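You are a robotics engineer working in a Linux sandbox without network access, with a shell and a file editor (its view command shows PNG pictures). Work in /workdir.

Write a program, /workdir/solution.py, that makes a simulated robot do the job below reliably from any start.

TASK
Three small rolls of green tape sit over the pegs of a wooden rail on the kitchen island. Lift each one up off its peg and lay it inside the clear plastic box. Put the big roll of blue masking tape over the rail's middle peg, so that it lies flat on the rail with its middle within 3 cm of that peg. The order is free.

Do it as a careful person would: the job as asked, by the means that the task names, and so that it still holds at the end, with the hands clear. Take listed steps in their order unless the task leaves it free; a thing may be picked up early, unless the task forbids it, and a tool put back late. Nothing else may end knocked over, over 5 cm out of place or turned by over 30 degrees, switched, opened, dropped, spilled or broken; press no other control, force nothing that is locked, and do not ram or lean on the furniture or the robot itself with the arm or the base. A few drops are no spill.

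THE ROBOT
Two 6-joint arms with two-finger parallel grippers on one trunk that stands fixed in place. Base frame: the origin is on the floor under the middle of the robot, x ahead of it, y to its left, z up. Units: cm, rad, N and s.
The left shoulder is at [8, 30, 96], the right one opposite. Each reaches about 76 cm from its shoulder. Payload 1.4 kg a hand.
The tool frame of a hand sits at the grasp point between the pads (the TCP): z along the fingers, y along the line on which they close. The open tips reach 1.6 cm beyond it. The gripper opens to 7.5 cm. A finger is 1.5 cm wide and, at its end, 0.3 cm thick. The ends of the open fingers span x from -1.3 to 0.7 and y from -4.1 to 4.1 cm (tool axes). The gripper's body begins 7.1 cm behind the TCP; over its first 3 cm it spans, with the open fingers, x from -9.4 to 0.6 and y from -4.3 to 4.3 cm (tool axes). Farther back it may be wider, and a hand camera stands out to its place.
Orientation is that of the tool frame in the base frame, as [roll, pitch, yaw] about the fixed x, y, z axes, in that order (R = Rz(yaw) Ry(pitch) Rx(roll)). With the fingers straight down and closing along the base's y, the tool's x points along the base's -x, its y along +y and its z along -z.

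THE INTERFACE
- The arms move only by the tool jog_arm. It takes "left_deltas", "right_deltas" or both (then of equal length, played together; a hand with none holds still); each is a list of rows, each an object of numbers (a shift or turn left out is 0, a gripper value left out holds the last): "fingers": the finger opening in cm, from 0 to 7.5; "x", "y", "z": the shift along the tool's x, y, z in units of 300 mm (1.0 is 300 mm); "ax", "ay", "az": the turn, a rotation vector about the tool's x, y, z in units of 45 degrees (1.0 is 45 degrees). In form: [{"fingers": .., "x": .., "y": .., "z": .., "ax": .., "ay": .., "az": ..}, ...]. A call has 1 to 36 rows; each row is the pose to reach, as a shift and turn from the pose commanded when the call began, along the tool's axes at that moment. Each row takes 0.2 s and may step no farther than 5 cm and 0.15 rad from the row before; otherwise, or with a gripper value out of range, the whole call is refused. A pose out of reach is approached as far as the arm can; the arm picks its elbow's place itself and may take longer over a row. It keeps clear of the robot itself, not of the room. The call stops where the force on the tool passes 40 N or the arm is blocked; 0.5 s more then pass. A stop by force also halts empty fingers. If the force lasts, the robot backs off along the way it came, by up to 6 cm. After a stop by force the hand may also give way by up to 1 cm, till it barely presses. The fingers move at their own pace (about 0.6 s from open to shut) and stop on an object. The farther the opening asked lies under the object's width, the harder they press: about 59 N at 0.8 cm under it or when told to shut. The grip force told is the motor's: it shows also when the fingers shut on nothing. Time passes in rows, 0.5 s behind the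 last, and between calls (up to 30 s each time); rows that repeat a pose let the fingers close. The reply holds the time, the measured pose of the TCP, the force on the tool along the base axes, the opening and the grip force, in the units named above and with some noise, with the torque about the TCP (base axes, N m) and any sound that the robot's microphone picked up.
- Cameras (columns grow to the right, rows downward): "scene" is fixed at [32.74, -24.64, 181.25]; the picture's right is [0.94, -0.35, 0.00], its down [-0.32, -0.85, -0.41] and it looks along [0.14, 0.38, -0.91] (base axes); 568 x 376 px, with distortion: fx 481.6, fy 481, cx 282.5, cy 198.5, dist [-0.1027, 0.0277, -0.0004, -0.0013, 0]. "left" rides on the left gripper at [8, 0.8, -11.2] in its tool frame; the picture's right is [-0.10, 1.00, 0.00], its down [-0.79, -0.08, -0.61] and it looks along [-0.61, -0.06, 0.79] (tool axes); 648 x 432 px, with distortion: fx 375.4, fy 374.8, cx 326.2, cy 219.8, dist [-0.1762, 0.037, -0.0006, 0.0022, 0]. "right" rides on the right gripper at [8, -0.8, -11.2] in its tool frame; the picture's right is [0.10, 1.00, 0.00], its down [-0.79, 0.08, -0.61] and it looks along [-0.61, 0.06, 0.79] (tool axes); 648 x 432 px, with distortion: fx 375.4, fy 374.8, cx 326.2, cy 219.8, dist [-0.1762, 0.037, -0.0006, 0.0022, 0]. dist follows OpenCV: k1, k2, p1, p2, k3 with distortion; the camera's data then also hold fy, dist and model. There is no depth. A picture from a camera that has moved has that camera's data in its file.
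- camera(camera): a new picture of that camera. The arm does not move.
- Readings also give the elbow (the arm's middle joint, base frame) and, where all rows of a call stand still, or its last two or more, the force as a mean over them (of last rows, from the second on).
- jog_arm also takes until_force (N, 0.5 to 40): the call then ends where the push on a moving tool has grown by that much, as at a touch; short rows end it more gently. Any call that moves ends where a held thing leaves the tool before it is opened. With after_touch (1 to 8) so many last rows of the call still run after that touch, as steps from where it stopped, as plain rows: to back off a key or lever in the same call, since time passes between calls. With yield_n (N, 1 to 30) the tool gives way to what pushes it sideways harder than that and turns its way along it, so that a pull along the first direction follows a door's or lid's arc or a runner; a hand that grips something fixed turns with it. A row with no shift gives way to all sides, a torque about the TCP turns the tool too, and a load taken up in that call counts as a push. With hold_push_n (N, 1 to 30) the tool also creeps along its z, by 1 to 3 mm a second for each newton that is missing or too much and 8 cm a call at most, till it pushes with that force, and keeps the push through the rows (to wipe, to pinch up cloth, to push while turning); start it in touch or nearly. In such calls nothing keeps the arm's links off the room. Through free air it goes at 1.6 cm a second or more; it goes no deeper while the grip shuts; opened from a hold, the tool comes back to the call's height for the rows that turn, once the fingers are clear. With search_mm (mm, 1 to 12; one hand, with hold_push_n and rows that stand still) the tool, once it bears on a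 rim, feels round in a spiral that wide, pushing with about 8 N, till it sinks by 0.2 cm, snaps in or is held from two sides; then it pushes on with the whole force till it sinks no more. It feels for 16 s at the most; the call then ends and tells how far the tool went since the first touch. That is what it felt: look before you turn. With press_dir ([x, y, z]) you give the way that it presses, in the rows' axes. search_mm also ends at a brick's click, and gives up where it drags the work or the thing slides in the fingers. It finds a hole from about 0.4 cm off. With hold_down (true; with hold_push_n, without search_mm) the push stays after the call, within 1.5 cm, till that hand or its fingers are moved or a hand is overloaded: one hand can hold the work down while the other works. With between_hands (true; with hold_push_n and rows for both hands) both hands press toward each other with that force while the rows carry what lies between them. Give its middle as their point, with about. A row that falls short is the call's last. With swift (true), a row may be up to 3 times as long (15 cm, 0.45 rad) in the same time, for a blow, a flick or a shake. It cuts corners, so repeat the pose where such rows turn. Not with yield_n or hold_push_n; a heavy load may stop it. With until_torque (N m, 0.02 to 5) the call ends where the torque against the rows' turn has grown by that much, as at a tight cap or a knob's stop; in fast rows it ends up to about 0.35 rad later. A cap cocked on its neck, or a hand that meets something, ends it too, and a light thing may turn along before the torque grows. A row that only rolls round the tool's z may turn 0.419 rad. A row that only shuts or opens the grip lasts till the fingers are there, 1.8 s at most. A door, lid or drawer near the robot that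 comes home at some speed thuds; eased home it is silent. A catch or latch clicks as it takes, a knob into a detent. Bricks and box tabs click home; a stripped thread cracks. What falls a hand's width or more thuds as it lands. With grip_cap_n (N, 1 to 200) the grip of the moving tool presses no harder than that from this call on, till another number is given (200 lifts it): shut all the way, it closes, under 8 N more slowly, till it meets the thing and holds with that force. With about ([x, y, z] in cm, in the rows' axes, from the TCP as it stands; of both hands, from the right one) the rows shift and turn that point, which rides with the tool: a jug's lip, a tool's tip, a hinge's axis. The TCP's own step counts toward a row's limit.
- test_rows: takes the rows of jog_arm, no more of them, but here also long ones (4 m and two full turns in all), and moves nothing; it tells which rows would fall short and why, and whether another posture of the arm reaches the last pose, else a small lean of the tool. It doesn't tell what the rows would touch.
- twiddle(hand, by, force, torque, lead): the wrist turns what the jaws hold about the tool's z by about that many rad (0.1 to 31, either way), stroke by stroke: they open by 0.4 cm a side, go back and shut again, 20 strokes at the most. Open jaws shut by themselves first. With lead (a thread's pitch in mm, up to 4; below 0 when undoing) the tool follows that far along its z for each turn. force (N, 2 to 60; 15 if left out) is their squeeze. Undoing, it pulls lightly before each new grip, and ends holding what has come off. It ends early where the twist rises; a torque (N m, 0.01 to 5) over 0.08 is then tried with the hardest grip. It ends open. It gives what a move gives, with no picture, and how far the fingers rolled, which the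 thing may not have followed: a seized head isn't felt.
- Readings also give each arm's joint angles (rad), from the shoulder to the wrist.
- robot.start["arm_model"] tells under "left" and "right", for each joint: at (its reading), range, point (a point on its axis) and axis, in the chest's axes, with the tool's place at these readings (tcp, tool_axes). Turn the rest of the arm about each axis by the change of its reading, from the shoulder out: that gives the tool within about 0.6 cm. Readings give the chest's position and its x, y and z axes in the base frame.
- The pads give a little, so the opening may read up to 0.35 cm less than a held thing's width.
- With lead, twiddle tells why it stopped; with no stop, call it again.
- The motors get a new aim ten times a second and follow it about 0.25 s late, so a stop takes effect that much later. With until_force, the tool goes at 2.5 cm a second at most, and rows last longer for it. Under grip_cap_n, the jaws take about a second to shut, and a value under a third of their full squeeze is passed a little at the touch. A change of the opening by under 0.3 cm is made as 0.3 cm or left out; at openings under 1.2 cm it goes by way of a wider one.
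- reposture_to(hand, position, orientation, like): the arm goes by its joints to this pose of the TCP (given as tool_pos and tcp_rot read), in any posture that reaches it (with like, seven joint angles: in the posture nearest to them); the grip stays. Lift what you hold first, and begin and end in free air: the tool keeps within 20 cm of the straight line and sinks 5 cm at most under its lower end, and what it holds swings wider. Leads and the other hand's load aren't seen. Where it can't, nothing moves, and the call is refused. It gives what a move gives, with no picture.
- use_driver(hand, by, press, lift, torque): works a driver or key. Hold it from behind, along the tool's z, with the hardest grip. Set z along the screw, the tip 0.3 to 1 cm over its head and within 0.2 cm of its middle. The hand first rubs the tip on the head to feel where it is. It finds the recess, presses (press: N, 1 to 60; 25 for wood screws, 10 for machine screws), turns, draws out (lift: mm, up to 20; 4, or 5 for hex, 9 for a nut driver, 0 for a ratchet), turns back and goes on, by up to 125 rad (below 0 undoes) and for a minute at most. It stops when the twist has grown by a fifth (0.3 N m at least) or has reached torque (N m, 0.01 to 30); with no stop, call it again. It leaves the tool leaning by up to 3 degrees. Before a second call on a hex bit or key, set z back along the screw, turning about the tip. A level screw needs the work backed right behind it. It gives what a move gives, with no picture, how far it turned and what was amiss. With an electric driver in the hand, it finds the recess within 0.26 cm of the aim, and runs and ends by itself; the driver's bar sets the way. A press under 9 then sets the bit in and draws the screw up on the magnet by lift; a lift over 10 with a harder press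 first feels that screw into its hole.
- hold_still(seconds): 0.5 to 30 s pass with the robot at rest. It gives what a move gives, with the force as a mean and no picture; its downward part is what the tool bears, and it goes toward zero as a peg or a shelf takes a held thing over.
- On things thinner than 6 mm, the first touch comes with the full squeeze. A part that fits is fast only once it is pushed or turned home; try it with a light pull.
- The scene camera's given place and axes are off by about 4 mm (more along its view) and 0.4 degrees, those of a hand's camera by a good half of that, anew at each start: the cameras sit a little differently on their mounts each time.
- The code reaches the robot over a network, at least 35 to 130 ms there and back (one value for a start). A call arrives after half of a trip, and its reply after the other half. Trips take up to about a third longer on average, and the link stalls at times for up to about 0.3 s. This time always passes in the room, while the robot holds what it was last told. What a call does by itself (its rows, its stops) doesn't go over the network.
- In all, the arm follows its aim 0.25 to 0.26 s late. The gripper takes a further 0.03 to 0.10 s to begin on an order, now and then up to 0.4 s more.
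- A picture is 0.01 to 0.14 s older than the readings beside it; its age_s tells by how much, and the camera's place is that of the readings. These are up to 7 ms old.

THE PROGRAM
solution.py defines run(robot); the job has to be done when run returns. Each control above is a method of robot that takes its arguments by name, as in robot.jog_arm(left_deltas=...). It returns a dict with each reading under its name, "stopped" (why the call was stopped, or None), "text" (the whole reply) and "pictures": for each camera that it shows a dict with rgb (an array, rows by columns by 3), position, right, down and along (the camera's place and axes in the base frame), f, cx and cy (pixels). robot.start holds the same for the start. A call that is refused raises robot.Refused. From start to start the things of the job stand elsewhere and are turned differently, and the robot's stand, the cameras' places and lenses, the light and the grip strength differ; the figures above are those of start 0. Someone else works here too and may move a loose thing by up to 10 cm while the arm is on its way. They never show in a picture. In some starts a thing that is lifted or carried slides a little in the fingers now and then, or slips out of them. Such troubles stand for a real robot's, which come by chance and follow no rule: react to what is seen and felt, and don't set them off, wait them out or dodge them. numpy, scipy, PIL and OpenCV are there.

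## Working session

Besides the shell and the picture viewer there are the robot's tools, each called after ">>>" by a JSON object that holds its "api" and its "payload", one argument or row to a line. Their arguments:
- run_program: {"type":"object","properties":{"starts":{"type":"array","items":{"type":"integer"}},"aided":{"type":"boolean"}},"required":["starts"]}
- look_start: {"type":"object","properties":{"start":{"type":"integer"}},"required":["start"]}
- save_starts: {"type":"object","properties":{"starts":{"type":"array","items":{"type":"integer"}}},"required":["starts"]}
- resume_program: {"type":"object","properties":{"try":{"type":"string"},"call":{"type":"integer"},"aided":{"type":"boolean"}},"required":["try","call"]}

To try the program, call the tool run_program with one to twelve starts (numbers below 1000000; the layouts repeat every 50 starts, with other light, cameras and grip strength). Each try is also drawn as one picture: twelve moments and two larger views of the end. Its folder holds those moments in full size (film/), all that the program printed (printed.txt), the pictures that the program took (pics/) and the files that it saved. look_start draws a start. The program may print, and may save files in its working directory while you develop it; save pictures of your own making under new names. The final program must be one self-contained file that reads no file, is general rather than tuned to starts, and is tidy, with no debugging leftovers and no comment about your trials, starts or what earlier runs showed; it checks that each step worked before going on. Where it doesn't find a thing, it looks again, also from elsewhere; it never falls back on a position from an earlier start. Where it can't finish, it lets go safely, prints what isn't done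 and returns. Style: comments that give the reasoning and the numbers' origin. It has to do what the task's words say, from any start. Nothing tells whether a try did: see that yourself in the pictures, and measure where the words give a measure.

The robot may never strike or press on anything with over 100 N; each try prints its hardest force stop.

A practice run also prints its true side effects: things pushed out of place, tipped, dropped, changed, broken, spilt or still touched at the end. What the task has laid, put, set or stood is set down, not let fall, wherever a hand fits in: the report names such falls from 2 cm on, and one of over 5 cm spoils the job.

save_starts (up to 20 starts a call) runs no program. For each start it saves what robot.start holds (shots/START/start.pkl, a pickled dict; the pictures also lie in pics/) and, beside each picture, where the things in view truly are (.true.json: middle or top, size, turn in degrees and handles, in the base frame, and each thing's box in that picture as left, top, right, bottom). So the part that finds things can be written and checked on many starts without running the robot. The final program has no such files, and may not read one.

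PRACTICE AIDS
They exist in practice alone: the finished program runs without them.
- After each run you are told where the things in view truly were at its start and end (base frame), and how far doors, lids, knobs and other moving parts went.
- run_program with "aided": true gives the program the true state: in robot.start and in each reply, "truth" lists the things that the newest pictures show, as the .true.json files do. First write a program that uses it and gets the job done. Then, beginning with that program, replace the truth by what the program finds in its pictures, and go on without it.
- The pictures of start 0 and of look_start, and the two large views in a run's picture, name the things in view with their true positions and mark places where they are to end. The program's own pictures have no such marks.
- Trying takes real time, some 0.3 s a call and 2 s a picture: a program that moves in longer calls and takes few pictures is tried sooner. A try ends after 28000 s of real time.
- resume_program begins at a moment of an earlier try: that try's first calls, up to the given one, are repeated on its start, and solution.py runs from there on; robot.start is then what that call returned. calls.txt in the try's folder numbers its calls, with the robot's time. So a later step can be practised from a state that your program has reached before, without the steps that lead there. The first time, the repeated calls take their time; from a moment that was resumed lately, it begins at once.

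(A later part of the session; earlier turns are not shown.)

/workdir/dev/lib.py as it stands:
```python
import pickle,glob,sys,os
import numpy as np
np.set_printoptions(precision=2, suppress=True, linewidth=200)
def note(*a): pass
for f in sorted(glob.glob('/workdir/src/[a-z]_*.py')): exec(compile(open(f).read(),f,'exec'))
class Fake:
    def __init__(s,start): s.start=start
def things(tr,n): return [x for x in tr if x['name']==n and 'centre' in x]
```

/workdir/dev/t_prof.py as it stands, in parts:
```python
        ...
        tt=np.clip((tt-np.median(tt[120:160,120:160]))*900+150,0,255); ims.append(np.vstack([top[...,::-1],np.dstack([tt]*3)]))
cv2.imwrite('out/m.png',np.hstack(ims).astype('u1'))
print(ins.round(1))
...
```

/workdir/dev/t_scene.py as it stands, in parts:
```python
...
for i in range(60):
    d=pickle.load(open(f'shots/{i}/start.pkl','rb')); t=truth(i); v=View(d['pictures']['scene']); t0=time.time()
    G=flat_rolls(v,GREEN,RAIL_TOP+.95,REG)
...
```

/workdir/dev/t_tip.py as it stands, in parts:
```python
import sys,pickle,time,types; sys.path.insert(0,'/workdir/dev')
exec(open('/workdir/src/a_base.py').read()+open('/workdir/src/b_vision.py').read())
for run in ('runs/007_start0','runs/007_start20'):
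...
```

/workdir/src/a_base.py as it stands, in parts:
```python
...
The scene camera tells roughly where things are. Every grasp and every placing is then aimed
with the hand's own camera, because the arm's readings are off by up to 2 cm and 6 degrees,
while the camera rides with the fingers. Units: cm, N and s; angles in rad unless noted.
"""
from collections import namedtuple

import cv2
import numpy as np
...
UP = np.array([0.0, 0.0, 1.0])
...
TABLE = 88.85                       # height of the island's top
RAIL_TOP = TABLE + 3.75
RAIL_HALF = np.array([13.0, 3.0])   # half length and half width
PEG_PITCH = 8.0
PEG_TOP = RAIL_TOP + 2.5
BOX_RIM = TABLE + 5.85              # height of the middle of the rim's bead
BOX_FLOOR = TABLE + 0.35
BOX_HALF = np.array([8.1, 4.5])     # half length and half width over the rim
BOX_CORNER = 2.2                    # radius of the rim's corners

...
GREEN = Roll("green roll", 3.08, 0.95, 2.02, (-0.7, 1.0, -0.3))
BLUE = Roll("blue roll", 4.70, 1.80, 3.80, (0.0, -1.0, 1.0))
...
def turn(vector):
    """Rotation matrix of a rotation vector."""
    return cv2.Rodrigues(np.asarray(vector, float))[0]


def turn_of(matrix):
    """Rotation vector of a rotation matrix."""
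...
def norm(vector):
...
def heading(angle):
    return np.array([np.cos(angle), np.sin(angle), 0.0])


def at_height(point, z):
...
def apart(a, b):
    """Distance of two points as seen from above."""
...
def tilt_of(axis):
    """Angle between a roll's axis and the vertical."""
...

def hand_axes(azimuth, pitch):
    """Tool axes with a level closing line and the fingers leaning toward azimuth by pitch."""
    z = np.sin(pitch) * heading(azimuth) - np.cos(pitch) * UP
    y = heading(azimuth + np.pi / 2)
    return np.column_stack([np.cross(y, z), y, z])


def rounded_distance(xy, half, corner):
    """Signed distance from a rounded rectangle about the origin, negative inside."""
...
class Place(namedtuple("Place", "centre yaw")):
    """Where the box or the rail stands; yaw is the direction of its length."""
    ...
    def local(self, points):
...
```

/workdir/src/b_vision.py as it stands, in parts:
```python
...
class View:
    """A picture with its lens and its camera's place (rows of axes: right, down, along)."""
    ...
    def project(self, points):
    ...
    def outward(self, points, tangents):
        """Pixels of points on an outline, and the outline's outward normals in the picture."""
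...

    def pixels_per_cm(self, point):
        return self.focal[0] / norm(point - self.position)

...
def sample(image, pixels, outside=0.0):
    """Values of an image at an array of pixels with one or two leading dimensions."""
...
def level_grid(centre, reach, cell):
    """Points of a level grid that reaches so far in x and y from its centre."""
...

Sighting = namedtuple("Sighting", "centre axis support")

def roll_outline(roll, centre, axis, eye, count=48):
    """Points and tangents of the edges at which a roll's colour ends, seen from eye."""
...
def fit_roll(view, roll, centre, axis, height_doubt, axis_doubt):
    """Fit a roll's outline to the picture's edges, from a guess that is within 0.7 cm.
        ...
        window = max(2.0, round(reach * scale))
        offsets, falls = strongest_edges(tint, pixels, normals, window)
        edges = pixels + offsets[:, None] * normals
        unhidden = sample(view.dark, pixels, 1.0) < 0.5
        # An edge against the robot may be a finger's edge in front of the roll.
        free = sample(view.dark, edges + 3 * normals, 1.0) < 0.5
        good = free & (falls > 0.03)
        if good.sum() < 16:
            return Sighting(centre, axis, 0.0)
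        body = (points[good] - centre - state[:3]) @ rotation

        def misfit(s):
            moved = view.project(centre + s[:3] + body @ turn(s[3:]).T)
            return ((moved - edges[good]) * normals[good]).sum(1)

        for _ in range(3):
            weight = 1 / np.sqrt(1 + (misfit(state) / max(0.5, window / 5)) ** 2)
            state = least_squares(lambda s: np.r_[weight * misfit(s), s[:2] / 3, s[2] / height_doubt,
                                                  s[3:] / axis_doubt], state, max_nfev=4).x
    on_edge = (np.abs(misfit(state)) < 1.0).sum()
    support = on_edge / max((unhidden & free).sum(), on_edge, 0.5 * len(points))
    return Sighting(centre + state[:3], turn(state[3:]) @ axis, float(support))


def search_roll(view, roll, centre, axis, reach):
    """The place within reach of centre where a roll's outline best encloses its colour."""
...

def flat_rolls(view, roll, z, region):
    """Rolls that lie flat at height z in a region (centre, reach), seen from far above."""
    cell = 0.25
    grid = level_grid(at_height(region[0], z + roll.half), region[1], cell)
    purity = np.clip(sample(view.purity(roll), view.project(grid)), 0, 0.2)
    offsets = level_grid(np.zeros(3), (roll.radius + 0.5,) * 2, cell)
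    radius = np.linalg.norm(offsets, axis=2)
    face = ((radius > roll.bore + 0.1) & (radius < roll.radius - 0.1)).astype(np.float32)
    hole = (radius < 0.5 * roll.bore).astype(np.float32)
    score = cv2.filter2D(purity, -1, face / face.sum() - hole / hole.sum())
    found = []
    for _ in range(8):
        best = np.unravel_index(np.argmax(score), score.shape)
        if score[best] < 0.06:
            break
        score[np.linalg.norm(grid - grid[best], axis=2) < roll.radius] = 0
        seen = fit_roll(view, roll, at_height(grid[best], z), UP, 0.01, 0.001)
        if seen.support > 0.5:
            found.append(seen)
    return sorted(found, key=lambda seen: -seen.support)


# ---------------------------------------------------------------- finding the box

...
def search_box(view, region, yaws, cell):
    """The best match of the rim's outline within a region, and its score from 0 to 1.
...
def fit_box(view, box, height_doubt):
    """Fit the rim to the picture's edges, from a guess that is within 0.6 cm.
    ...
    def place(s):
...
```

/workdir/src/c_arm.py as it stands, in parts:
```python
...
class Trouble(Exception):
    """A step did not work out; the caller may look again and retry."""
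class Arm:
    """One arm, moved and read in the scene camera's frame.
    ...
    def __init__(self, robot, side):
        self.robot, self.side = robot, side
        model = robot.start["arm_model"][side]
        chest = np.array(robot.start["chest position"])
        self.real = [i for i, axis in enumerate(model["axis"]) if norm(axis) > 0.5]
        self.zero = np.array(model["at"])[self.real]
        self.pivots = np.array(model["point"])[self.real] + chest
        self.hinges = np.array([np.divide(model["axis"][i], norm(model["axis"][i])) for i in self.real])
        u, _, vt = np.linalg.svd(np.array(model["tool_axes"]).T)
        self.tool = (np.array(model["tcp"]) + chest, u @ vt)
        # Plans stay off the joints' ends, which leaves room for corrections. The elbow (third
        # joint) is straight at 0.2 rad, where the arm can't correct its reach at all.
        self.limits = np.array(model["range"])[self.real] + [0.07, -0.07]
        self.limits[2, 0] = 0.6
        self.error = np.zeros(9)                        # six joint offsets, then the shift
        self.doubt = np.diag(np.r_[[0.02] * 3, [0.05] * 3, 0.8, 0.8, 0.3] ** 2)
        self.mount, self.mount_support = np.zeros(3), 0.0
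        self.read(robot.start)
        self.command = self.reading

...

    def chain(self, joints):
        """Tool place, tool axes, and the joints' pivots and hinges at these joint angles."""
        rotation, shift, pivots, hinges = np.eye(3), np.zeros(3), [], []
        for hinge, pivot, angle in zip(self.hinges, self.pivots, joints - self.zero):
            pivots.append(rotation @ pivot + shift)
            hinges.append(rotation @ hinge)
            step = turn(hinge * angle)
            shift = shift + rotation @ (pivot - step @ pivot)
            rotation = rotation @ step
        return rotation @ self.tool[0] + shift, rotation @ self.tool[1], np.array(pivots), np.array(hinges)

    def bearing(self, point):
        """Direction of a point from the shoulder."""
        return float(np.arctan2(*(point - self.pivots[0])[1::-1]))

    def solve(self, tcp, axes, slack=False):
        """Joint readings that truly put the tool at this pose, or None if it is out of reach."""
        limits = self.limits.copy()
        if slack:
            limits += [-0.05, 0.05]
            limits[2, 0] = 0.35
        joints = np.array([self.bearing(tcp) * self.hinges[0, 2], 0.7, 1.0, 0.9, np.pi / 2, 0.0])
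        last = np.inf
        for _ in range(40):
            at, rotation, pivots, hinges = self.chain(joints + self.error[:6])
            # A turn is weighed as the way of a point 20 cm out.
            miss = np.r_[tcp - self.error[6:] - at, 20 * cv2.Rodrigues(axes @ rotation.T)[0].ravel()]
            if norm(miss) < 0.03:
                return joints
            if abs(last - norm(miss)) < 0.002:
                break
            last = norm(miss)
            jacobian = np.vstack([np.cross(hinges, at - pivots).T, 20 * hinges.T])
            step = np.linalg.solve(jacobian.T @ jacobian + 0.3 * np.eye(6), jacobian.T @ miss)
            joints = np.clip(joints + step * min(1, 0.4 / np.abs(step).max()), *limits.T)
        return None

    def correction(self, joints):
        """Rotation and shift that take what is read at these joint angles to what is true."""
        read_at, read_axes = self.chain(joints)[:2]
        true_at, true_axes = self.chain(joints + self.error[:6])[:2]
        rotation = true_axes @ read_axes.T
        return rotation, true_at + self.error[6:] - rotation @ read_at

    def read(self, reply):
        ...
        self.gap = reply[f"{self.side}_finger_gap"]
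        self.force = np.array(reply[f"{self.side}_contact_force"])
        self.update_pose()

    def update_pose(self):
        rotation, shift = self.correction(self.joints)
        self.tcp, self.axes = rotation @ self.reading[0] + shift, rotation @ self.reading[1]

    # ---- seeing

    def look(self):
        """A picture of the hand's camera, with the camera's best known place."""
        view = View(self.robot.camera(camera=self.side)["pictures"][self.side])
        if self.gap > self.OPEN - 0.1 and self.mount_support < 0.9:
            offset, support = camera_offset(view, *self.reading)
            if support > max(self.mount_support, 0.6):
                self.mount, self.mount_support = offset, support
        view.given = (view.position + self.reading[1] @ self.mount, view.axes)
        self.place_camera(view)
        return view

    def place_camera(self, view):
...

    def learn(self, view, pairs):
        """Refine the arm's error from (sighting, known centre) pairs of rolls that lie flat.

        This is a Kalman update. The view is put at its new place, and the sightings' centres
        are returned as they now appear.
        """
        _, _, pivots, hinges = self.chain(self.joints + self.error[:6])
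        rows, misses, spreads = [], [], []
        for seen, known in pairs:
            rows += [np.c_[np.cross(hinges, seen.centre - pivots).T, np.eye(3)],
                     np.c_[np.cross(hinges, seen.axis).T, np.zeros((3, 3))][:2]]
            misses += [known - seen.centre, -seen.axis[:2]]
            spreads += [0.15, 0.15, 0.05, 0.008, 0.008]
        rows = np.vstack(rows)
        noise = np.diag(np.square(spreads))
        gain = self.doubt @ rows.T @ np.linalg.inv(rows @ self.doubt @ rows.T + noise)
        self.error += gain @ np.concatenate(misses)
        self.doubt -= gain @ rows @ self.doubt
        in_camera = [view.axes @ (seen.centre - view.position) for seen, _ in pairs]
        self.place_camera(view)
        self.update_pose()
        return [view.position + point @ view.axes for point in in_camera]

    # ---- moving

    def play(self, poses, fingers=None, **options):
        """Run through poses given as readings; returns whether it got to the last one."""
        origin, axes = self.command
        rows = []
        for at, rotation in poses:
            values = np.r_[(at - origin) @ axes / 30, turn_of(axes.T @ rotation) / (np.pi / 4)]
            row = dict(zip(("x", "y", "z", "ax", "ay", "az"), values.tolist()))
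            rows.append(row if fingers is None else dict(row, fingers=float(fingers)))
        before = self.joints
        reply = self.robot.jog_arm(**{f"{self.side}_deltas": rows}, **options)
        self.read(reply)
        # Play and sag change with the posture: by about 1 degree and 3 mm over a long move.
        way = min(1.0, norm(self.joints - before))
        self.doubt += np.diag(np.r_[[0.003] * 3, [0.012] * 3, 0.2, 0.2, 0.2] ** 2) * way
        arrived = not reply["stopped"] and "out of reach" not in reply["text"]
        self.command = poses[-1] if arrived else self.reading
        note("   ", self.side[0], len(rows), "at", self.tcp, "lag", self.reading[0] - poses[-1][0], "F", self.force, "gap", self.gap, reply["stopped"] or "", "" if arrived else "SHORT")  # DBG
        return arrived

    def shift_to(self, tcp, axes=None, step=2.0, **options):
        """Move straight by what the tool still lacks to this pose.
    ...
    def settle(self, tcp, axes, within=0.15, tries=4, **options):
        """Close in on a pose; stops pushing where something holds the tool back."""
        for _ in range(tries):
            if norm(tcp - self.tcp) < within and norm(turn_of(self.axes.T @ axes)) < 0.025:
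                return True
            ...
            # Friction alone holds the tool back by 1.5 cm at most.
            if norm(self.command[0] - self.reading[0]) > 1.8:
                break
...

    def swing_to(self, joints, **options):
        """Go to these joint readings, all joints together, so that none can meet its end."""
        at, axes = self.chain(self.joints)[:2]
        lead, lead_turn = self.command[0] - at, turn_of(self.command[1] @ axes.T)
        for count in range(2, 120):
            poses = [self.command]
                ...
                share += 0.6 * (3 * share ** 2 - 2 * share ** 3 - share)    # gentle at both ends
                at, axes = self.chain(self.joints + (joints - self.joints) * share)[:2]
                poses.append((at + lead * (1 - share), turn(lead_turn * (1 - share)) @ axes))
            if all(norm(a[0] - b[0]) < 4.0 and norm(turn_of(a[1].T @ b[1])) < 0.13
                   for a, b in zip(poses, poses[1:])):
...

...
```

```bash
cd /workdir; python3 - <<'EOF'
s=open('src/a_base.py').read()
s=s.replace('''because the arm's readings are off by up to 2 cm and 6 degrees,
while the camera rides with the fingers. Units: cm, N and s; angles in rad unless noted.''','''because the arm's readings are off by several degrees, while the
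camera rides with the fingers.

Over the rail the hand has to lean far forward to reach, and round a roll the fingers are too
wide for the box. So each green roll is taken across its middle off the peg, set down on the
island, and taken again by its wall with a steep hand, which fits down to the box's floor.

Units: cm, N and s; angles in rad unless noted.''')
s=s.replace('''    return cv2.Rodrigues(np.asarray(vector, float))[0]''','''    return Rotation.from_rotvec(vector).as_matrix()''')
s=s.replace('''    return np.array([np.cos(angle), np.sin(angle), 0.0])''','''    return np.stack([np.cos(angle), np.sin(angle), 0 * angle], -1)''')
s=s.replace('''    z = np.sin(pitch) * heading(azimuth) - np.cos(pitch) * UP
    y = heading(azimuth + np.pi / 2)
    return np.column_stack([np.cross(y, z), y, z])''','''    azimuth, pitch = np.broadcast_arrays(azimuth, pitch)
    z = np.sin(pitch)[..., None] * heading(azimuth) - np.cos(pitch)[..., None] * UP
    y = heading(azimuth + np.pi / 2)
    return np.stack([np.cross(y, z), y, z], -1)''')
s=s.replace('''def hand_axes(''','''def tipping(axis):
    """The shortest rotation that takes the vertical to an axis."""
    return Rotation.align_vectors([axis], [UP])[0].as_matrix()


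def hand_axes(''')
s=s.replace('''BOX_CORNER = 2.2 ''','''BOX_FLOOR_HALF = np.array([6.8, 3.25])
BOX_CORNER = 2.2 ''')
open('src/a_base.py','w').write(s)

s=open('src/b_vision.py').read()
s=s.replace('''Sighting = namedtuple("Sighting", "centre axis support")''','''Sighting = namedtuple("Sighting", "roll centre axis support")''')
s=s.replace("return Sighting(centre, axis, 0.0)","return Sighting(roll, centre, axis, 0.0)").replace("return Sighting(centre + state","return Sighting(roll, centre + state")
s=s.replace('''    def pixels_per_cm(''','''    def shows(self, points):
        """Whether points lie within the picture."""
        seen = (points - self.position) @ self.axes.T
        pixels = self.project(points)
        # Far off the axis the lens model folds points back into the picture.
        ahead = np.linalg.norm(seen[..., :2], axis=-1) < 1.5 * seen[..., 2]
        return ahead & ((pixels >= 0) & (pixels < self.dark.shape[::-1])).all(-1)

    def pixels_per_cm(''')
open('src/b_vision.py','w').write(s)

s=open('src/c_arm.py').read()
a=s.index("        self.error = np.zeros(9)"); b=s.index("        self.mount, self.mount_support")
s=s[:a]+'''        self.error = np.zeros(9)                        # six joint offsets, then the shift
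        self.doubt = self.first_doubt()
'''+s[b:]
a=s.index("    def chain(self"); b=s.index("    def correction(")
s=s[:a]+'''    def chain(self, joints):
        """Tool place, tool axes, and the joints' pivots and hinges at one or many postures."""
        angles = joints - self.zero
        rotation = np.broadcast_to(np.eye(3), angles.shape[:-1] + (3, 3))
        shift, pivots, hinges = 0.0, [], []
        for i, (hinge, pivot) in enumerate(zip(self.hinges, self.pivots)):
            pivots.append(rotation @ pivot + shift)
            hinges.append(rotation @ hinge)
            spin, angle = np.cross(np.eye(3), hinge), angles[..., i, None, None]
            rotation = rotation @ (np.eye(3) + np.sin(angle) * spin + (1 - np.cos(angle)) * (spin @ spin))
            shift = pivots[-1] - rotation @ pivot
        return (rotation @ self.tool[0] + shift, rotation @ self.tool[1],
                np.stack(pivots, -2), np.stack(hinges, -2))

    def bearing(self, points):
        """Direction of points from the shoulder."""
        way = points - self.pivots[0]
        return np.arctan2(way[..., 1], way[..., 0])

    def solve_all(self, tcps, axes, slack=0.0):
        """Joint readings that truly put the tool at many poses; NaN where out of reach."""
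        limits = self.limits + slack * np.array([-1, 1])
        limits[2, 0] -= 4 * slack + self.error[2]
        joints = np.tile([0.0, 0.7, 1.0, 0.9, np.pi / 2, 0.0], (len(tcps), 1))
        joints[:, 0] = self.bearing(tcps) * self.hinges[0, 2]
        last = np.full(len(tcps), np.inf)
        busy = np.arange(len(tcps))
        for _ in range(40):
            if not len(busy):
                break
            at, rotation, pivots, hinges = self.chain(joints[busy] + self.error[:6])
            # A turn is weighed as the way of a point 20 cm out.
            miss = np.c_[tcps[busy] - self.error[6:] - at, 20 * turn_of(axes[busy] @ rotation.swapaxes(1, 2))]
            size = np.linalg.norm(miss, axis=1)
            effect = np.concatenate([np.cross(hinges, at[:, None] - pivots), 20 * hinges], 2)
            step = np.linalg.solve(effect @ effect.swapaxes(1, 2) + 0.3 * np.eye(6), effect @ miss[..., None])
            step = step[..., 0] / np.maximum(1, np.abs(step).max(1) / 0.4)
            joints[busy] = np.clip(joints[busy] + step, *limits.T)
            going = (size > 0.03) & (np.abs(last[busy] - size) > 0.005)
            last[busy] = size
            busy = busy[going]
        joints[last > 0.05] = np.nan
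        return joints

    def solve(self, tcp, axes):
        """Joint readings for one pose; the room that plans leave may be used here."""
        joints = self.solve_all(tcp[None], axes[None], slack=0.05)[0]
        if np.isnan(joints[0]):
            raise Trouble("a pose is out of reach")
        return joints

    def first_doubt(self):
        """Covariance of the error before anything is seen.

        Single joints may be off by 6 degrees, but with the fingers down in front of the
        shoulder their effects on the fingertips cancel to within about 5 mm.
        """
        doubt = np.diag(np.r_[np.radians([1.5, 4, 6, 6, 2.5, 3.5]), 0.8, 0.8, 0.3] ** 2)
        posture = self.solve(at_height(self.pivots[1] + [37, 0, 0], 90), hand_axes(0.0, 0.0))
        at, _, pivots, hinges = self.chain(posture)
        effect = np.c_[np.cross(hinges, at - pivots).T, np.zeros((3, 3))]
        gain = doubt @ effect.T @ np.linalg.inv(effect @ doubt @ effect.T + 0.5 ** 2 * np.eye(3))
        return doubt - gain @ effect @ doubt

'''+s[b:]
s=s.replace('''    def correction(self, joints):
        """Rotation and shift that take what is read at these joint angles to what is true."""
        read_at, read_axes = self.chain(joints)[:2]
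        true_at, true_axes = self.chain(joints + self.error[:6])[:2]
        rotation = true_axes @ read_axes.T
        return rotation, true_at + self.error[6:] - rotation @ read_at
''','''    def correction(self, error):
        """Rotation and shift that take what is read in this posture to what is true."""
        at, axes, _, _ = self.chain(np.array([self.joints, self.joints + error[:6]]))
        rotation = axes[1] @ axes[0].T
        return rotation, at[1] + error[6:] - rotation @ at[0]
''').replace("self.correction(self.joints)","self.correction(self.error)")
a=s.index("    def learn("); b=s.index("    # ---- moving")
s=s[:a]+'''    def expect(self, view, marks):
        """Where known rolls show in a view, going by the error that fits them all best.

        The green rolls look alike and the error can move one onto its neighbour, so they are
        sought together: likely errors are drawn at random, each round closer to the best ones.
        """
        _, _, pivots, hinges = self.chain(self.joints + self.error[:6])
        root = np.linalg.cholesky(self.doubt)
        turns = root[:6].T @ hinges
        shifts = root[:6].T @ np.cross(hinges, view.position - pivots) + root[6:].T
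        random = np.random.default_rng(0)
        mean, spread = np.zeros(9), 1.5 * np.eye(9)
        for blur in (0.8, 0.5, 0.3, 0.2):
            trials = random.multivariate_normal(mean, spread, 2500)
            rotations, eyes = turn(trials @ turns), view.position + trials @ shifts
            score = -0.002 * (trials ** 2).sum(1)
            for mark in marks:
                points, tangents = roll_outline(mark.roll, mark.centre, mark.axis, view.position, 16)
                width = blur * view.pixels_per_cm(mark.centre)
                band = 0.8 * width * view.outward(points, tangents)[1]
                purity = cv2.GaussianBlur(np.clip(view.purity(mark.roll), 0, 0.2), (0, 0), 0.6 * width)
                pixels = view.project(view.position + (points - eyes[:, None]) @ rotations)
                score += (sample(purity, pixels - band) - sample(purity, pixels + band)).mean(1)
            order = np.argsort(-score)[:50]
            mean, spread = (trials[order[0]] + trials[order].mean(0)) / 2, 1.5 * np.cov(trials[order].T)
        rotation, eye = rotations[order[0]], eyes[order[0]]
        return [mark._replace(centre=view.position + (mark.centre - eye) @ rotation, axis=mark.axis @ rotation)
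                for mark in marks]

    def learn(self, view, pairs):
        """Refine the arm's error from (sighting, known roll) pairs, unless they defy belief."""
        root = np.linalg.cholesky(self.doubt)
        rotation, shift = self.correction(self.error)
        centres = (np.array([seen.centre for seen, _ in pairs]) - shift) @ rotation
        axes = np.array([seen.axis for seen, _ in pairs]) @ rotation
        known = np.array([mark.centre for _, mark in pairs])
        # Outlines give a roll's place to 1.5 mm and its tilt to 0.01 rad at 24 cm, less farther off.
        far = np.maximum(1, np.linalg.norm(known - view.position, axis=1) / 24)[:, None]
        weight = np.ones((len(pairs), 1))

        def misfit(change):
            rotation, shift = self.correction(self.error + root @ change)
            return np.c_[(centres @ rotation.T + shift - known) / (0.15 * far ** 2),
                         (axes @ rotation.T)[:, :2] / (0.01 * far)]

        for _ in range(4):
            fit = least_squares(lambda change: np.r_[(weight * misfit(change)).ravel(), change], np.zeros(9),
                                method="lm")
            weight = 1 / np.sqrt(1 + (misfit(fit.x) ** 2).sum(1, keepdims=True) / 25)
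        note("    learn", norm(fit.x), weight.ravel(), np.degrees((self.error + root @ fit.x)[:6]), (self.error + root @ fit.x)[6:])  # DBG
        if norm(fit.x) < 5.5:
            self.error = self.error + root @ fit.x
            self.doubt = root @ np.linalg.inv(fit.jac.T @ fit.jac) @ root.T
            self.taught = True
            self.place_camera(view)
            self.update_pose()

    def sight(self, rolls):
        """Look, correct the arm's error by the known rolls in view, and return the view."""
        view = self.look()
        # Only rolls that lie flat have a well known height and tilt.
        marks = [mark for mark in rolls if tilt_of(mark.axis) < 0.01
                 and 8 < (mark.centre - view.position) @ view.axes[2] < 45]
        pairs = []
        for mark, guess in zip(marks, self.expect(view, marks)):
            if view.shows(guess.centre):
                seen = find_roll(view, guess, 1.2)
                note("    mark", mark.roll.name[0], mark.centre, seen.centre - mark.centre, seen.axis[:2], seen.support)  # DBG
                if seen.support > 0.65:
                    pairs.append((seen, mark))
        if pairs:
            self.learn(view, pairs)
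        return view

'''+s[b:]
s=s.replace("        self.doubt = self.first_doubt()\n","        self.doubt, self.taught = self.first_doubt(), False\n")
open('src/c_arm.py','w').write(s)

s=open('src/b_vision.py').read()
s=s.replace('''def flat_rolls(''','''def find_roll(view, guess, reach):
    """A roll as it shows in a hand's view within reach of a guess."""
    centre = search_roll(view, guess.roll, guess.centre, guess.axis, reach)
    return fit_roll(view, guess.roll, centre, guess.axis, 1.0, 0.1)


def flat_rolls(''')
open('src/b_vision.py','w').write(s)
EOF
cat > dev/t_cal4.py <<'EOF'
exec(open('/workdir/dev/lib.py').read())
import time
last=[]
def note(*a):
    if a[0].strip()=='learn': last[:]=a[1:]
for d in sorted(glob.glob('runs/010_*')):
    L=pickle.load(open(d+'/log.pkl','rb')); st=L[0]
    rolls=[Sighting(GREEN,at_height(x['centre'],93.55),UP,1) for x in things(st['truth'],'insulating tape')]+[Sighting(BLUE,at_height(things(st['truth'],'masking tape roll')[0]['centre'],90.65),UP,1)]
    for h in('left','right'):
        seq=Arm(Fake(st),h); o1=[];o2=[]
        for n,k,o in L[1:]:
            if n=='jog_arm':
                before=seq.joints; seq.read(o); rd=o; seq.doubt+=np.diag(np.r_[[0.003]*3,[0.012]*3,.2,.2,.2]**2)*min(1,norm(seq.joints-before))
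            elif k['camera']==h:
                seq.robot.camera=lambda camera,o=o:o
                if seq.tcp[2]<95: seq.look(); continue
                last.clear(); seq.sight(rolls); o1.append('%.1f'%last[0] if last else '-')
                a=Arm(Fake(st),h); a.read(rd); a.robot.camera=seq.robot.camera; last.clear(); t=time.time(); a.sight(rolls)
                o2.append('%.1f/%.1f'%(last[0],norm(a.tcp-seq.tcp)) if last else '-')
        print(d[14:],h[0],'seq',*o1,'| fresh',*o2)
print(time.time()-t)
EOF
python3 dev/t_cal4.py
```

```text
10 l seq 1.6 0.3 0.6 0.6 0.6 0.5 | fresh 1.7/0.0 1.6/0.1 1.7/0.1 1.8/0.1 1.6/0.2 1.6/0.4
10 r seq 1.2 0.7 0.6 0.5 0.4 0.6 1.1 | fresh 1.3/0.0 1.1/0.1 1.3/0.1 1.3/0.1 1.2/0.1 1.2/0.0 1.1/0.1
11 l seq 1.2 0.7 0.7 1.2 0.7 0.7 0.7 | fresh 1.3/0.0 1.3/0.1 1.4/0.0 1.3/0.2 1.3/0.1 1.1/0.2 1.3/0.4
11 r seq 0.9 0.6 0.9 0.6 0.6 0.7 1.0 | fresh 1.0/0.0 0.9/0.0 1.2/0.1 0.9/0.2 0.7/0.1 0.9/0.0 1.1/0.2
18 l seq 1.0 1.1 0.8 1.1 0.9 1.3 0.9 | fresh 1.1/0.0 1.4/0.1 1.0/0.0 1.5/0.1 1.6/0.1 1.1/0.1 1.3/0.3
18 r seq 3.1 1.6 1.7 1.4 0.9 1.5 0.8 | fresh 3.4/0.0 3.3/0.1 3.5/0.1 3.7/0.1 3.6/0.2 3.4/0.1 3.2/0.2
2 l seq 1.8 0.4 0.4 0.6 0.5 0.7 1.2 | fresh 1.9/0.0 1.8/0.1 1.9/0.2 1.9/0.1 1.8/0.2 1.7/0.1 2.0/0.6
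2 r seq 1.1 0.6 0.4 0.6 0.4 0.6 0.8 | fresh 1.2/0.0 1.5/0.1 1.5/0.0 1.1/0.2 1.4/0.1 1.1/0.3 1.5/0.2
4 l seq 1.4 0.7 0.4 0.6 0.3 0.8 0.8 | fresh 1.5/0.0 1.6/0.1 1.6/0.1 1.4/0.1 1.4/0.3 1.2/0.2 1.7/0.5
4 r seq 1.0 1.9 0.6 0.6 1.2 | fresh 1.0/0.0 0.6/0.1 0.7/0.0 0.7/0.1 0.9/0.1
5 l seq 0.5 0.9 0.7 1.1 0.5 1.3 0.7 | fresh 0.6/0.0 0.7/0.1 0.6/0.1 1.0/0.1 0.7/1.0 0.6/0.0 0.4/0.2
5 r seq 0.9 0.9 1.1 1.1 0.2 1.2 1.6 | fresh 1.0/0.0 0.9/0.0 1.2/0.1 1.0/0.1 1.0/0.2 0.9/0.1 1.7/0.4
6 l seq 2.7 0.7 1.1 0.9 1.3 1.5 1.9 | fresh 2.8/0.0 2.9/0.1 2.7/0.1 2.6/0.1 2.9/0.1 3.1/0.2 2.9/0.3
6 r seq 1.3 0.8 0.6 0.4 0.7 0.8 | fresh 1.4/0.1 1.5/0.1 1.6/0.1 1.5/0.1 1.5/0.1 1.4/0.3
8 l seq 1.6 0.9 0.8 0.9 0.8 0.7 0.6 | fresh 1.7/0.0 1.6/0.2 1.6/0.1 1.5/0.3 1.6/0.3 1.7/0.1 1.2/0.7
8 r seq 2.0 0.3 0.5 0.6 0.7 | fresh 2.3/0.0 2.2/0.1 2.1/0.2 2.0/0.2 1.9/0.3
0.41560888290405273
```

```bash
cd /workdir; python3 - <<'EOF'
s=open('src/b_vision.py').read()
a=s.index("def flat_rolls("); b=s.index("# ---------------------------------------------------------------- finding the box")
s=s[:a]+'''def ring_spots(view, roll, z, region):
    """Middles of the rings of a roll's colour in a region (centre, reach), put at height z."""
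    cell = 0.25
    grid = level_grid(at_height(region[0], z), region[1], cell)
    purity = np.clip(sample(view.purity(roll), view.project(grid)), 0, 0.2)
    radius = np.linalg.norm(level_grid(np.zeros(3), (roll.radius + 0.5,) * 2, cell), axis=2)
    face = ((radius > roll.bore + 0.1) & (radius < roll.radius - 0.1)).astype(np.float32)
    hole = (radius < 0.5 * roll.bore).astype(np.float32)
    score = cv2.filter2D(purity, -1, face / face.sum() - hole / hole.sum())
    spots = []
    while score.max() > 0.06 and len(spots) < 8:
        spots.append(grid[np.unravel_index(np.argmax(score), score.shape)])
        score[np.linalg.norm(grid - spots[-1], axis=2) < 0.8 * roll.radius] = 0
    return spots


'''+s[b:]
s=s.replace('''    def pixels_per_cm(''','''    def behind(self, point, z):
        """Where the line of sight through a point reaches height z."""
        way = point - self.position
        return self.position + way * (z - self.position[2]) / way[2]

    def pixels_per_cm(''')
open('src/b_vision.py','w').write(s)

s=open('src/c_arm.py').read()
s=s.replace('''                at, axes = self.chain(self.joints + (joints - self.joints) * share)[:2]
''','''                at, axes = self.chain(self.joints + (joints - self.joints) * share)[:2]
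                at[2] = max(at[2], low + (high - low) * share)              # the arc must not dip
''').replace('''        for count in range(2, 120):''','''        low, high = at[2], self.chain(joints)[0][2]
        for count in range(2, 120):''')
s=s.replace('''        arrived = not reply["stopped"] and "out of reach" not in reply["text"]
        self.command = poses[-1] if arrived else self.reading
''','''        arrived = not reply["stopped"] and "out of reach" not in reply["text"]
        self.command = poses[-1] if arrived else self.reading
''')
s=s.replace('''    def swing_to(self, joints, **options):
        """Go to these joint readings, all joints together, so that none can meet its end."""
''','''    def lower_to(self, tcp, axes):
        """Go down in short steps, as far as the pose or till something bears the hand."""
        for _ in range(12):
            if self.tcp[2] < tcp[2] + 0.15 or self.lag()[2] > 1.8:
                break
            if not self.shift_to(at_height(tcp, max(tcp[2], self.tcp[2] - 2.0)), axes, step=0.8):
                break

    def relax(self):
        """Give up most of a push, so that the soft joints don't spring on when it ends."""
        lag = self.lag()
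        if norm(lag) > 0.6:
            self.play([(self.reading[0] - lag * 0.4 / norm(lag), self.command[1])] * 2)

    def swing_to(self, tcp, axes, **options):
        """Go to a pose with all joints together, so that none can meet its end on the way."""
        joints = self.solve(tcp, axes)
''')
s=s.replace("if norm(self.command[0] - self.reading[0]) > 1.8:","if norm(self.lag()) > 1.8:")
s=s.replace('''    # ---- seeing
''','''    def lag(self):
        """How far the tool stands off its command."""
        return self.reading[0] - self.command[0]

    # ---- seeing
''')
open('src/c_arm.py','w').write(s)
EOF
cat > src/d_scene.py <<'EOF'
# ---------------------------------------------------------------- the scene

# The part of the island that the arms can reach, as a centre and a reach in x and y.
WORK_AREA = (np.array([58.0, 0.0, 0.0]), (30.0, 56.0))


class Block(namedtuple("Block", "place half corner top")):
    """An obstacle: a rounded rectangle that stands on the island and reaches up to top."""

    def distance(self, points):
        beside = rounded_distance(self.place.local(points), self.half, self.corner)
        above = points[..., 2] - self.top
        return np.hypot(np.maximum(beside, 0), np.maximum(above, 0)) + np.minimum(np.maximum(beside, above), 0)


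def post(centre, radius, top):
    return Block(Place(centre, 0.0), np.array([radius, radius]), radius, top)


def half_height(roll, axis):
    """How far a roll reaches below and above its centre."""
    upright = np.minimum(np.abs(axis[..., 2]), 1)
    return roll.half * upright + roll.radius * np.sqrt(1 - upright ** 2)


def find_rail(view):
    """The rail, from the three green rolls that sit in a row on its pegs; None if not seen."""
    z = RAIL_TOP + GREEN.half
    fits = [fit_roll(view, GREEN, view.behind(spot, z), UP, 0.01, 0.001)
            for spot in ring_spots(view, GREEN, z, WORK_AREA)]
    for a, middle, b in permutations([seen.centre for seen in fits if seen.support > 0.5], 3):
        if abs(apart(a, b) - 2 * PEG_PITCH) < 2.5 and apart(middle, (a + b) / 2) < 2.0:
            return Place(at_height((a + middle + b) / 3, RAIL_TOP), np.arctan2(*(b - a)[1::-1]))
    return None


class Scene:
    """What one picture of the scene camera tells of the things of the job."""

    CELL = 0.5

    def __init__(self, view, rail):
        self.rail = rail
        self.pegs = [rail.centre + k * PEG_PITCH * heading(rail.yaw) for k in (-1, 0, 1)]
        self.map_island(view)
        self.box = self.find_box(view)
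        self.rolls = self.find_rolls(view, GREEN) + self.find_rolls(view, BLUE)[:1]

    # ---- finding

    def map_island(self, view):
        """Map how far each spot lies from the island's edge and from anything that is on it."""
        self.grid = level_grid(at_height(WORK_AREA[0], TABLE), WORK_AREA[1], self.CELL)
        colour = np.log(sample(view.rgb, view.project(self.grid)) + 10)
        # Most of what surrounds the rail is bare top; shade changes its brightness alone.
        off = colour - np.median(colour[np.linalg.norm(self.grid - self.rail.centre, axis=2) < 20], 0)
        shade = off.mean(2)
        bare = (np.abs(off - shade[..., None]).max(2) < 0.07) & (shade > -0.5)
        bare = cv2.morphologyEx(bare.astype(np.uint8), cv2.MORPH_OPEN, np.ones((3, 3), np.uint8))
        outline = max(cv2.findContours(bare, cv2.RETR_EXTERNAL, cv2.CHAIN_APPROX_SIMPLE)[0], key=cv2.contourArea)
        island = cv2.fillConvexPoly(np.zeros_like(bare), cv2.convexHull(outline), 1)
        things = cv2.morphologyEx(island & (1 - bare), cv2.MORPH_OPEN, np.ones((3, 3), np.uint8))
        self.to_edge = cv2.distanceTransform(island, cv2.DIST_L2, 5) * self.CELL
        self.to_things = cv2.distanceTransform(1 - things, cv2.DIST_L2, 5) * self.CELL

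    def on_map(self, chart, points, outside):
        return sample(chart, (points - self.grid[0, 0])[..., :2] / self.CELL, outside)

    def find_box(self, view):
        score, box = search_box(view, WORK_AREA, np.radians(np.arange(0, 180, 4)), 0.3)
        box, support = fit_box(view, box, 0.01)
        note("  box", box.centre, np.degrees(box.yaw), score, support)  # DBG
        return box if score > 0.4 else None

    def find_rolls(self, view, roll):
        """Rolls of one kind; what each lies on, and so its height, follows from where it shows."""
        found = []
        for spot in ring_spots(view, roll, TABLE + 3, WORK_AREA):
            on_rail, in_box, on_island = (view.behind(spot, z + 2 * roll.half) - roll.half * UP
                                          for z in (RAIL_TOP, BOX_FLOOR, TABLE))
            centre = on_rail if self.over_rail(on_rail) else in_box if self.in_box(in_box) else on_island
            seen = fit_roll(view, roll, centre, UP, 0.01, 0.001)
            note("  roll", roll.name, seen.centre, seen.support)  # DBG
            if seen.support > 0.5:
                found.append(seen)
        return sorted(found, key=lambda seen: -seen.support)

    # ---- asking

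    def over_rail(self, point):
        return bool((np.abs(self.rail.local(point)) < RAIL_HALF).all())

    def in_box(self, point):
        return self.box is not None and rounded_distance(self.box.local(point), BOX_HALF, BOX_CORNER) < -1.5

    def blocks(self):
        blocks = [Block(self.rail, RAIL_HALF, 0.1, RAIL_TOP)] + [post(peg, 0.45, PEG_TOP) for peg in self.pegs]
        blocks += [post(seen.centre, seen.roll.radius, seen.centre[2] + half_height(seen.roll, seen.axis))
                   for seen in self.rolls]
        return blocks + ([Block(self.box, BOX_HALF, BOX_CORNER, BOX_RIM + 0.2)] if self.box else [])

    def room_in_box(self, points):
        """Distance of points from the inside of the box's tapered wall."""
        share = np.clip((points[..., 2:] - BOX_FLOOR) / (BOX_RIM - BOX_FLOOR), 0, 1)
        half = BOX_FLOOR_HALF + share * (BOX_HALF - 0.4 - BOX_FLOOR_HALF)
        inside = -rounded_distance(self.box.local(points), half, BOX_CORNER - 0.4)
        return np.maximum(inside, points[..., 2] - BOX_RIM - 0.2)


EOF
cat > src/e_plan.py <<'EOF'
# ---------------------------------------------------------------- planning

# A way to take a roll. The tool's point pad is put out from the roll's axis along the closing
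# line and up from its middle. The fingers come down at opening, shut to about width and let go
# at release. The hand would like to lean by pitch.
Grip = namedtuple("Grip", "pad out up opening width release pitch")
ACROSS = Grip(np.array([0.0, 0.0, 0.9]), 0.0, 0.2, 7.5, 6.05, 7.5, 0.5)
# A finger is a wedge that points straight down when the hand leans by 0.33 rad. It goes 1.35 cm
# into a green roll, starting in the middle of the hole, and 2.3 cm into the blue one.
GREEN_WALL = Grip(np.array([-0.4, 0.0, 0.55]), 2.3, GREEN.half, 4.2, 1.55, 2.6, 0.33)
BLUE_WALL = Grip(np.array([-0.65, 0.0, -0.4]), 4.15, BLUE.half, 3.8, 1.1, 2.8, 0.33)

PITCHES = np.radians(np.arange(5, 61, 5))
SWINGS = np.radians(np.arange(-100, 101, 10))       # of the hand, from the shoulder's bearing
# A roll let go at this tilt, with its edge down, drops by about 1 cm.
MOST_TILT = np.radians(21)

Goal = namedtuple("Goal", "point cost")             # point: under the middle of the roll
Plan = namedtuple("Plan", "cost arm side axes goal")


def carry_height(roll):
    """Height of a carried roll's middle: 2 cm clear of the pegs, the highest things about."""
    return PEG_TOP + 2.0 + roll.half


def finger_points(gap):
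    """Points on the edges of both fingers, in tool axes."""
    z = np.arange(1.6, -7.2, -0.5)
    back = np.interp(-z, [-1.6, 0, 3, 7.1], [-0.7, -1.7, -4.2, -9.4])
    thickness = np.interp(-z, [-1.6, 0, 3, 6], [0.3, 0.45, 1.2, 2.2])
    return np.vstack([np.column_stack([x, side * (gap / 2 + out), z])
                      for x in (0.65 + 0 * z, (back + 0.65) / 2, back)
                      for side in (1, -1) for out in (0 * z, thickness)])


# Balls (x, y, z, radius) round the camera, its mount and the front of the gripper's body.
BULK = np.array([[8.0, y, -11.2, 1.8] for y in (-0.8, 0.8)] + [[4.5, 0.0, -12.5, 2.0]]
                + [[x, y, -8.1, 1.0] for x in (-8.4, -4.0, 0.4) for y in (-4, -2, 0, 2, 4)])


def hand_fan(arm, point):
    """All hand axes worth trying at a point, by swing and pitch."""
    return hand_axes(arm.bearing(point) + SWINGS[:, None], PITCHES)


def grip_point(grip, side, centre, axes):
    """Where the TCP goes to take a roll; side tells which of its walls lies between the fingers."""
    normal = np.cross(axes[..., 2], axes[..., 1])      # level with the roll, behind the hand
    del normal
    return centre + side * grip.out * axes[..., 1] + grip.up * UP - axes @ grip.pad


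def rate(arm, scene, roll, centre, tcps, axes, gap):
    """Cost of each pose of a fan that takes or leaves a roll at centre; inf where it won't do."""
    fingers, bulk = (tcps[..., None, :] + points @ axes.swapaxes(-1, -2)
                     for points in (finger_points(gap), BULK[:, :3]))
    rooms = [(bulk[..., 2] - BULK[:, 3] - TABLE).min(-1)]
    boxed = scene.in_box(centre)
    for block in scene.blocks():
        room = (block.distance(bulk) - BULK[:, 3]).min(-1)
        if boxed and block.place is scene.box:
            # The light box gives way, so the fingers may come closer to it than to other things.
            room = np.minimum(room, scene.room_in_box(fingers).min(-1) + 0.5)
        elif block.top > centre[2] - roll.half + 0.5 and apart(block.place.centre, centre) > 1.8:
            # Left out are the roll itself, its peg and whatever it lies on.
            room = np.minimum(room, block.distance(fingers).min(-1) + (1.0 if boxed else 0.0))
        rooms.append(room)
    if not boxed and not scene.over_rail(centre) and scene.on_map(scene.to_things, centre[None], 0.0)[0] > 3:
        # Strange things on the island are taken to be as high as the box.
        beside = scene.on_map(scene.to_things, bulk.reshape(-1, 3), 20.0).reshape(bulk.shape[:-1])
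        rooms.append((np.maximum(beside, bulk[..., 2] - BOX_RIM + 1.5) - BULK[:, 3]).min(-1))
    rooms = np.array(rooms)
    cost = (np.maximum(1.5 - rooms, 0) ** 2).sum(0) + 0.2 * SWINGS[:, None] ** 2
    free = rooms.min(0) > 0.2
    cost[~free] = np.inf
    # The hand must reach the pose and rise from it without turning. A nearly straight elbow
    # follows small corrections badly.
    for lift in (carry_height(roll) - centre[2], 0.0):
        free = np.isfinite(cost)
        elbow = arm.solve_all(tcps[free] + lift * UP, axes[free])[:, 2] + arm.error[2]
        cost[free] += np.nan_to_num(np.maximum(1.0 - elbow, 0) ** 2, nan=np.inf, posinf=np.inf)
    return cost


def rate_grips(arm, scene, seen, grip, side, gap):
    """Costs and axes of the fan of poses that hold a roll where it is seen."""
    level = hand_fan(arm, seen.centre)
    slant = tipping(seen.axis)
    tcps = seen.centre + grip_point(grip, side, np.zeros(3), level) @ slant.T
    cost = rate(arm, scene, seen.roll, seen.centre, tcps, slant @ level, gap)
    return cost + (PITCHES - grip.pitch) ** 2, slant @ level


def tilt_cost(tilt):
    return np.where(np.abs(tilt) < MOST_TILT, 10 * tilt ** 2, np.inf)


def plan_move(arms, scene, seen, grip, goals):
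    """The cheapest way to take a roll such that it can be laid at one of the goals, or None."""
    best = Plan(np.inf, None, None, None, None)
    for arm, side in product(arms, (1, -1) if grip.out else (1,)):
        taking, axes = rate_grips(arm, scene, seen, grip, side, grip.opening)
        for goal in sorted(goals, key=lambda goal: goal.cost)[:25]:
            if taking.min() + goal.cost >= best.cost:
                break
            there = Sighting(seen.roll, goal.point + seen.roll.half * UP, UP, 1.0)
            laying = rate_grips(arm, scene, there, grip, side, grip.release)[0].min(0)
            # A change of the hand's pitch on the way tilts the roll by as much.
            total = taking + (laying + tilt_cost(PITCHES[:, None] - PITCHES)).min(1) + goal.cost
            index = np.unravel_index(np.argmin(total), total.shape)
            if total[index] < best.cost:
                best = Plan(total[index], arm, side, axes[index], goal)
    return best if best.arm else None


def laying_point(held, point, axes):
    """Where the TCP goes so that a held roll (in tool axes) just touches down over a point."""
    return point + half_height(held.roll, axes @ held.axis)[..., None] * UP - axes @ held.centre


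def plan_laying(arm, scene, held, gap, goals):
    """The cheapest goal and hand axes for a roll as it sits in the fingers, or None."""
    best = Plan(np.inf, None, None, None, None)
    for goal in sorted(goals, key=lambda goal: goal.cost)[:25]:
        if goal.cost >= best.cost:
            break
        axes = hand_fan(arm, goal.point)
        tilt = np.arccos(np.minimum(np.abs((axes @ held.axis)[..., 2]), 1))
        total = goal.cost + tilt_cost(tilt) + rate(arm, scene, held.roll, goal.point + held.roll.half * UP,
                                                   laying_point(held, goal.point, axes), axes, gap)
        index = np.unravel_index(np.argmin(total), total.shape)
        if total[index] < best.cost:
            best = Plan(total[index], arm, None, axes[index], goal)
    return best if best.arm else None


def box_goals(scene):
    """Two rolls fit side by side on the box's floor; the third goes on top of them."""
    inside = [seen.centre for seen in scene.rolls if scene.in_box(seen.centre)]
    ends = [at_height(scene.box.centre, BOX_FLOOR) + way * 3.5 * heading(scene.box.yaw) for way in (1, -1)]
    free = [end for end in ends if all(apart(end, centre) > 2 * GREEN.radius - 0.4 for centre in inside)]
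    if free:
        return [Goal(end, 0.0) for end in free]
    middle = scene.box.local(np.mean(inside, 0))[0] * heading(scene.box.yaw)
    return [Goal(at_height(scene.box.centre + middle, max(centre[2] for centre in inside) + GREEN.half), 0.0)]


def island_goals(scene, roll, near, takers):
    """Free spots to set a roll down, best where one of the takers can fetch it with a steep hand."""
    spots = scene.grid[::4, ::4].reshape(-1, 3)
    room = np.min([block.distance(spots) for block in scene.blocks()]
                  + [scene.on_map(scene.to_things, spots, 0.0)], 0) - roll.radius
    edge = scene.on_map(scene.to_edge, spots, 0.0) - roll.radius
    cost = 0.2 * np.maximum(4 - room, 0) ** 2 + 0.2 * np.maximum(4 - edge, 0) ** 2
    cost += 0.02 * np.linalg.norm(spots - near, axis=1)
    usable = (room > 1.5) & (edge > 1.5)
    spots, cost = spots[usable], cost[usable]
    fetching = np.full(len(spots), np.inf)
    for arm, pitch in product(takers, np.radians([20, 25, 30, 35, 40])):
        # 2 cm farther out, so that a roll which lands a little off is still within reach.
        way = arm.bearing(spots)
        tcps = at_height([0, 0], carry_height(roll) + roll.half - TABLE) + spots + 2 * heading(way)
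        reached = ~np.isnan(arm.solve_all(tcps, hand_axes(way, pitch))[:, 0])
        fetching[reached] = np.minimum(fetching[reached], 10 * (pitch - np.radians(20)) ** 2)
    return [Goal(spot, total) for spot, total in zip(spots, cost + fetching) if np.isfinite(total)]


EOF
python3 - <<'EOF'
s=open('/workdir/src/e_plan.py').read()
s=s.replace('''    normal = np.cross(axes[..., 2], axes[..., 1])      # level with the roll, behind the hand
    del normal
''','')
open('/workdir/src/e_plan.py','w').write(s)
s=open('/workdir/src/a_base.py').read()
s=s.replace("from collections import namedtuple\n","from collections import namedtuple\nfrom itertools import permutations, product\n")
open('/workdir/src/a_base.py','w').write(s)
EOF
cat > dev/t_map.py <<'EOF'
exec(open('/workdir/dev/lib.py').read())
ims=[]
for i in map(int,sys.argv[1:]):
    st=pickle.load(open(f'shots/{i}/start.pkl','rb')); v=View(st['pictures']['scene']); sc=Scene(v,find_rail(v))
    im=sample(v.rgb,v.project(sc.grid)).astype(np.uint8).copy()
    im[sc.to_edge==0]//=3; im[sc.to_things==0]=(im[sc.to_things==0]*.5+[127,0,0]).astype(np.uint8)
    im=cv2.resize(np.ascontiguousarray(im.transpose(1,0,2)[::-1,::-1]),None,fx=1.5,fy=1.5); cv2.putText(im,str(i),(3,15),0,.5,(255,255,0),1); ims.append(im)
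cv2.imwrite('out/m.png',np.vstack([np.hstack(ims[i:i+4]) for i in range(0,len(ims),4)])[...,::-1])
EOF
time python3 dev/t_map.py 0 1 2 3 4 5 6 7 8 9 10 11 12 13 14 15 16 17 19 22
```

```text
real	0m16.466s
user	0m16.195s
sys	0m0.380s
```

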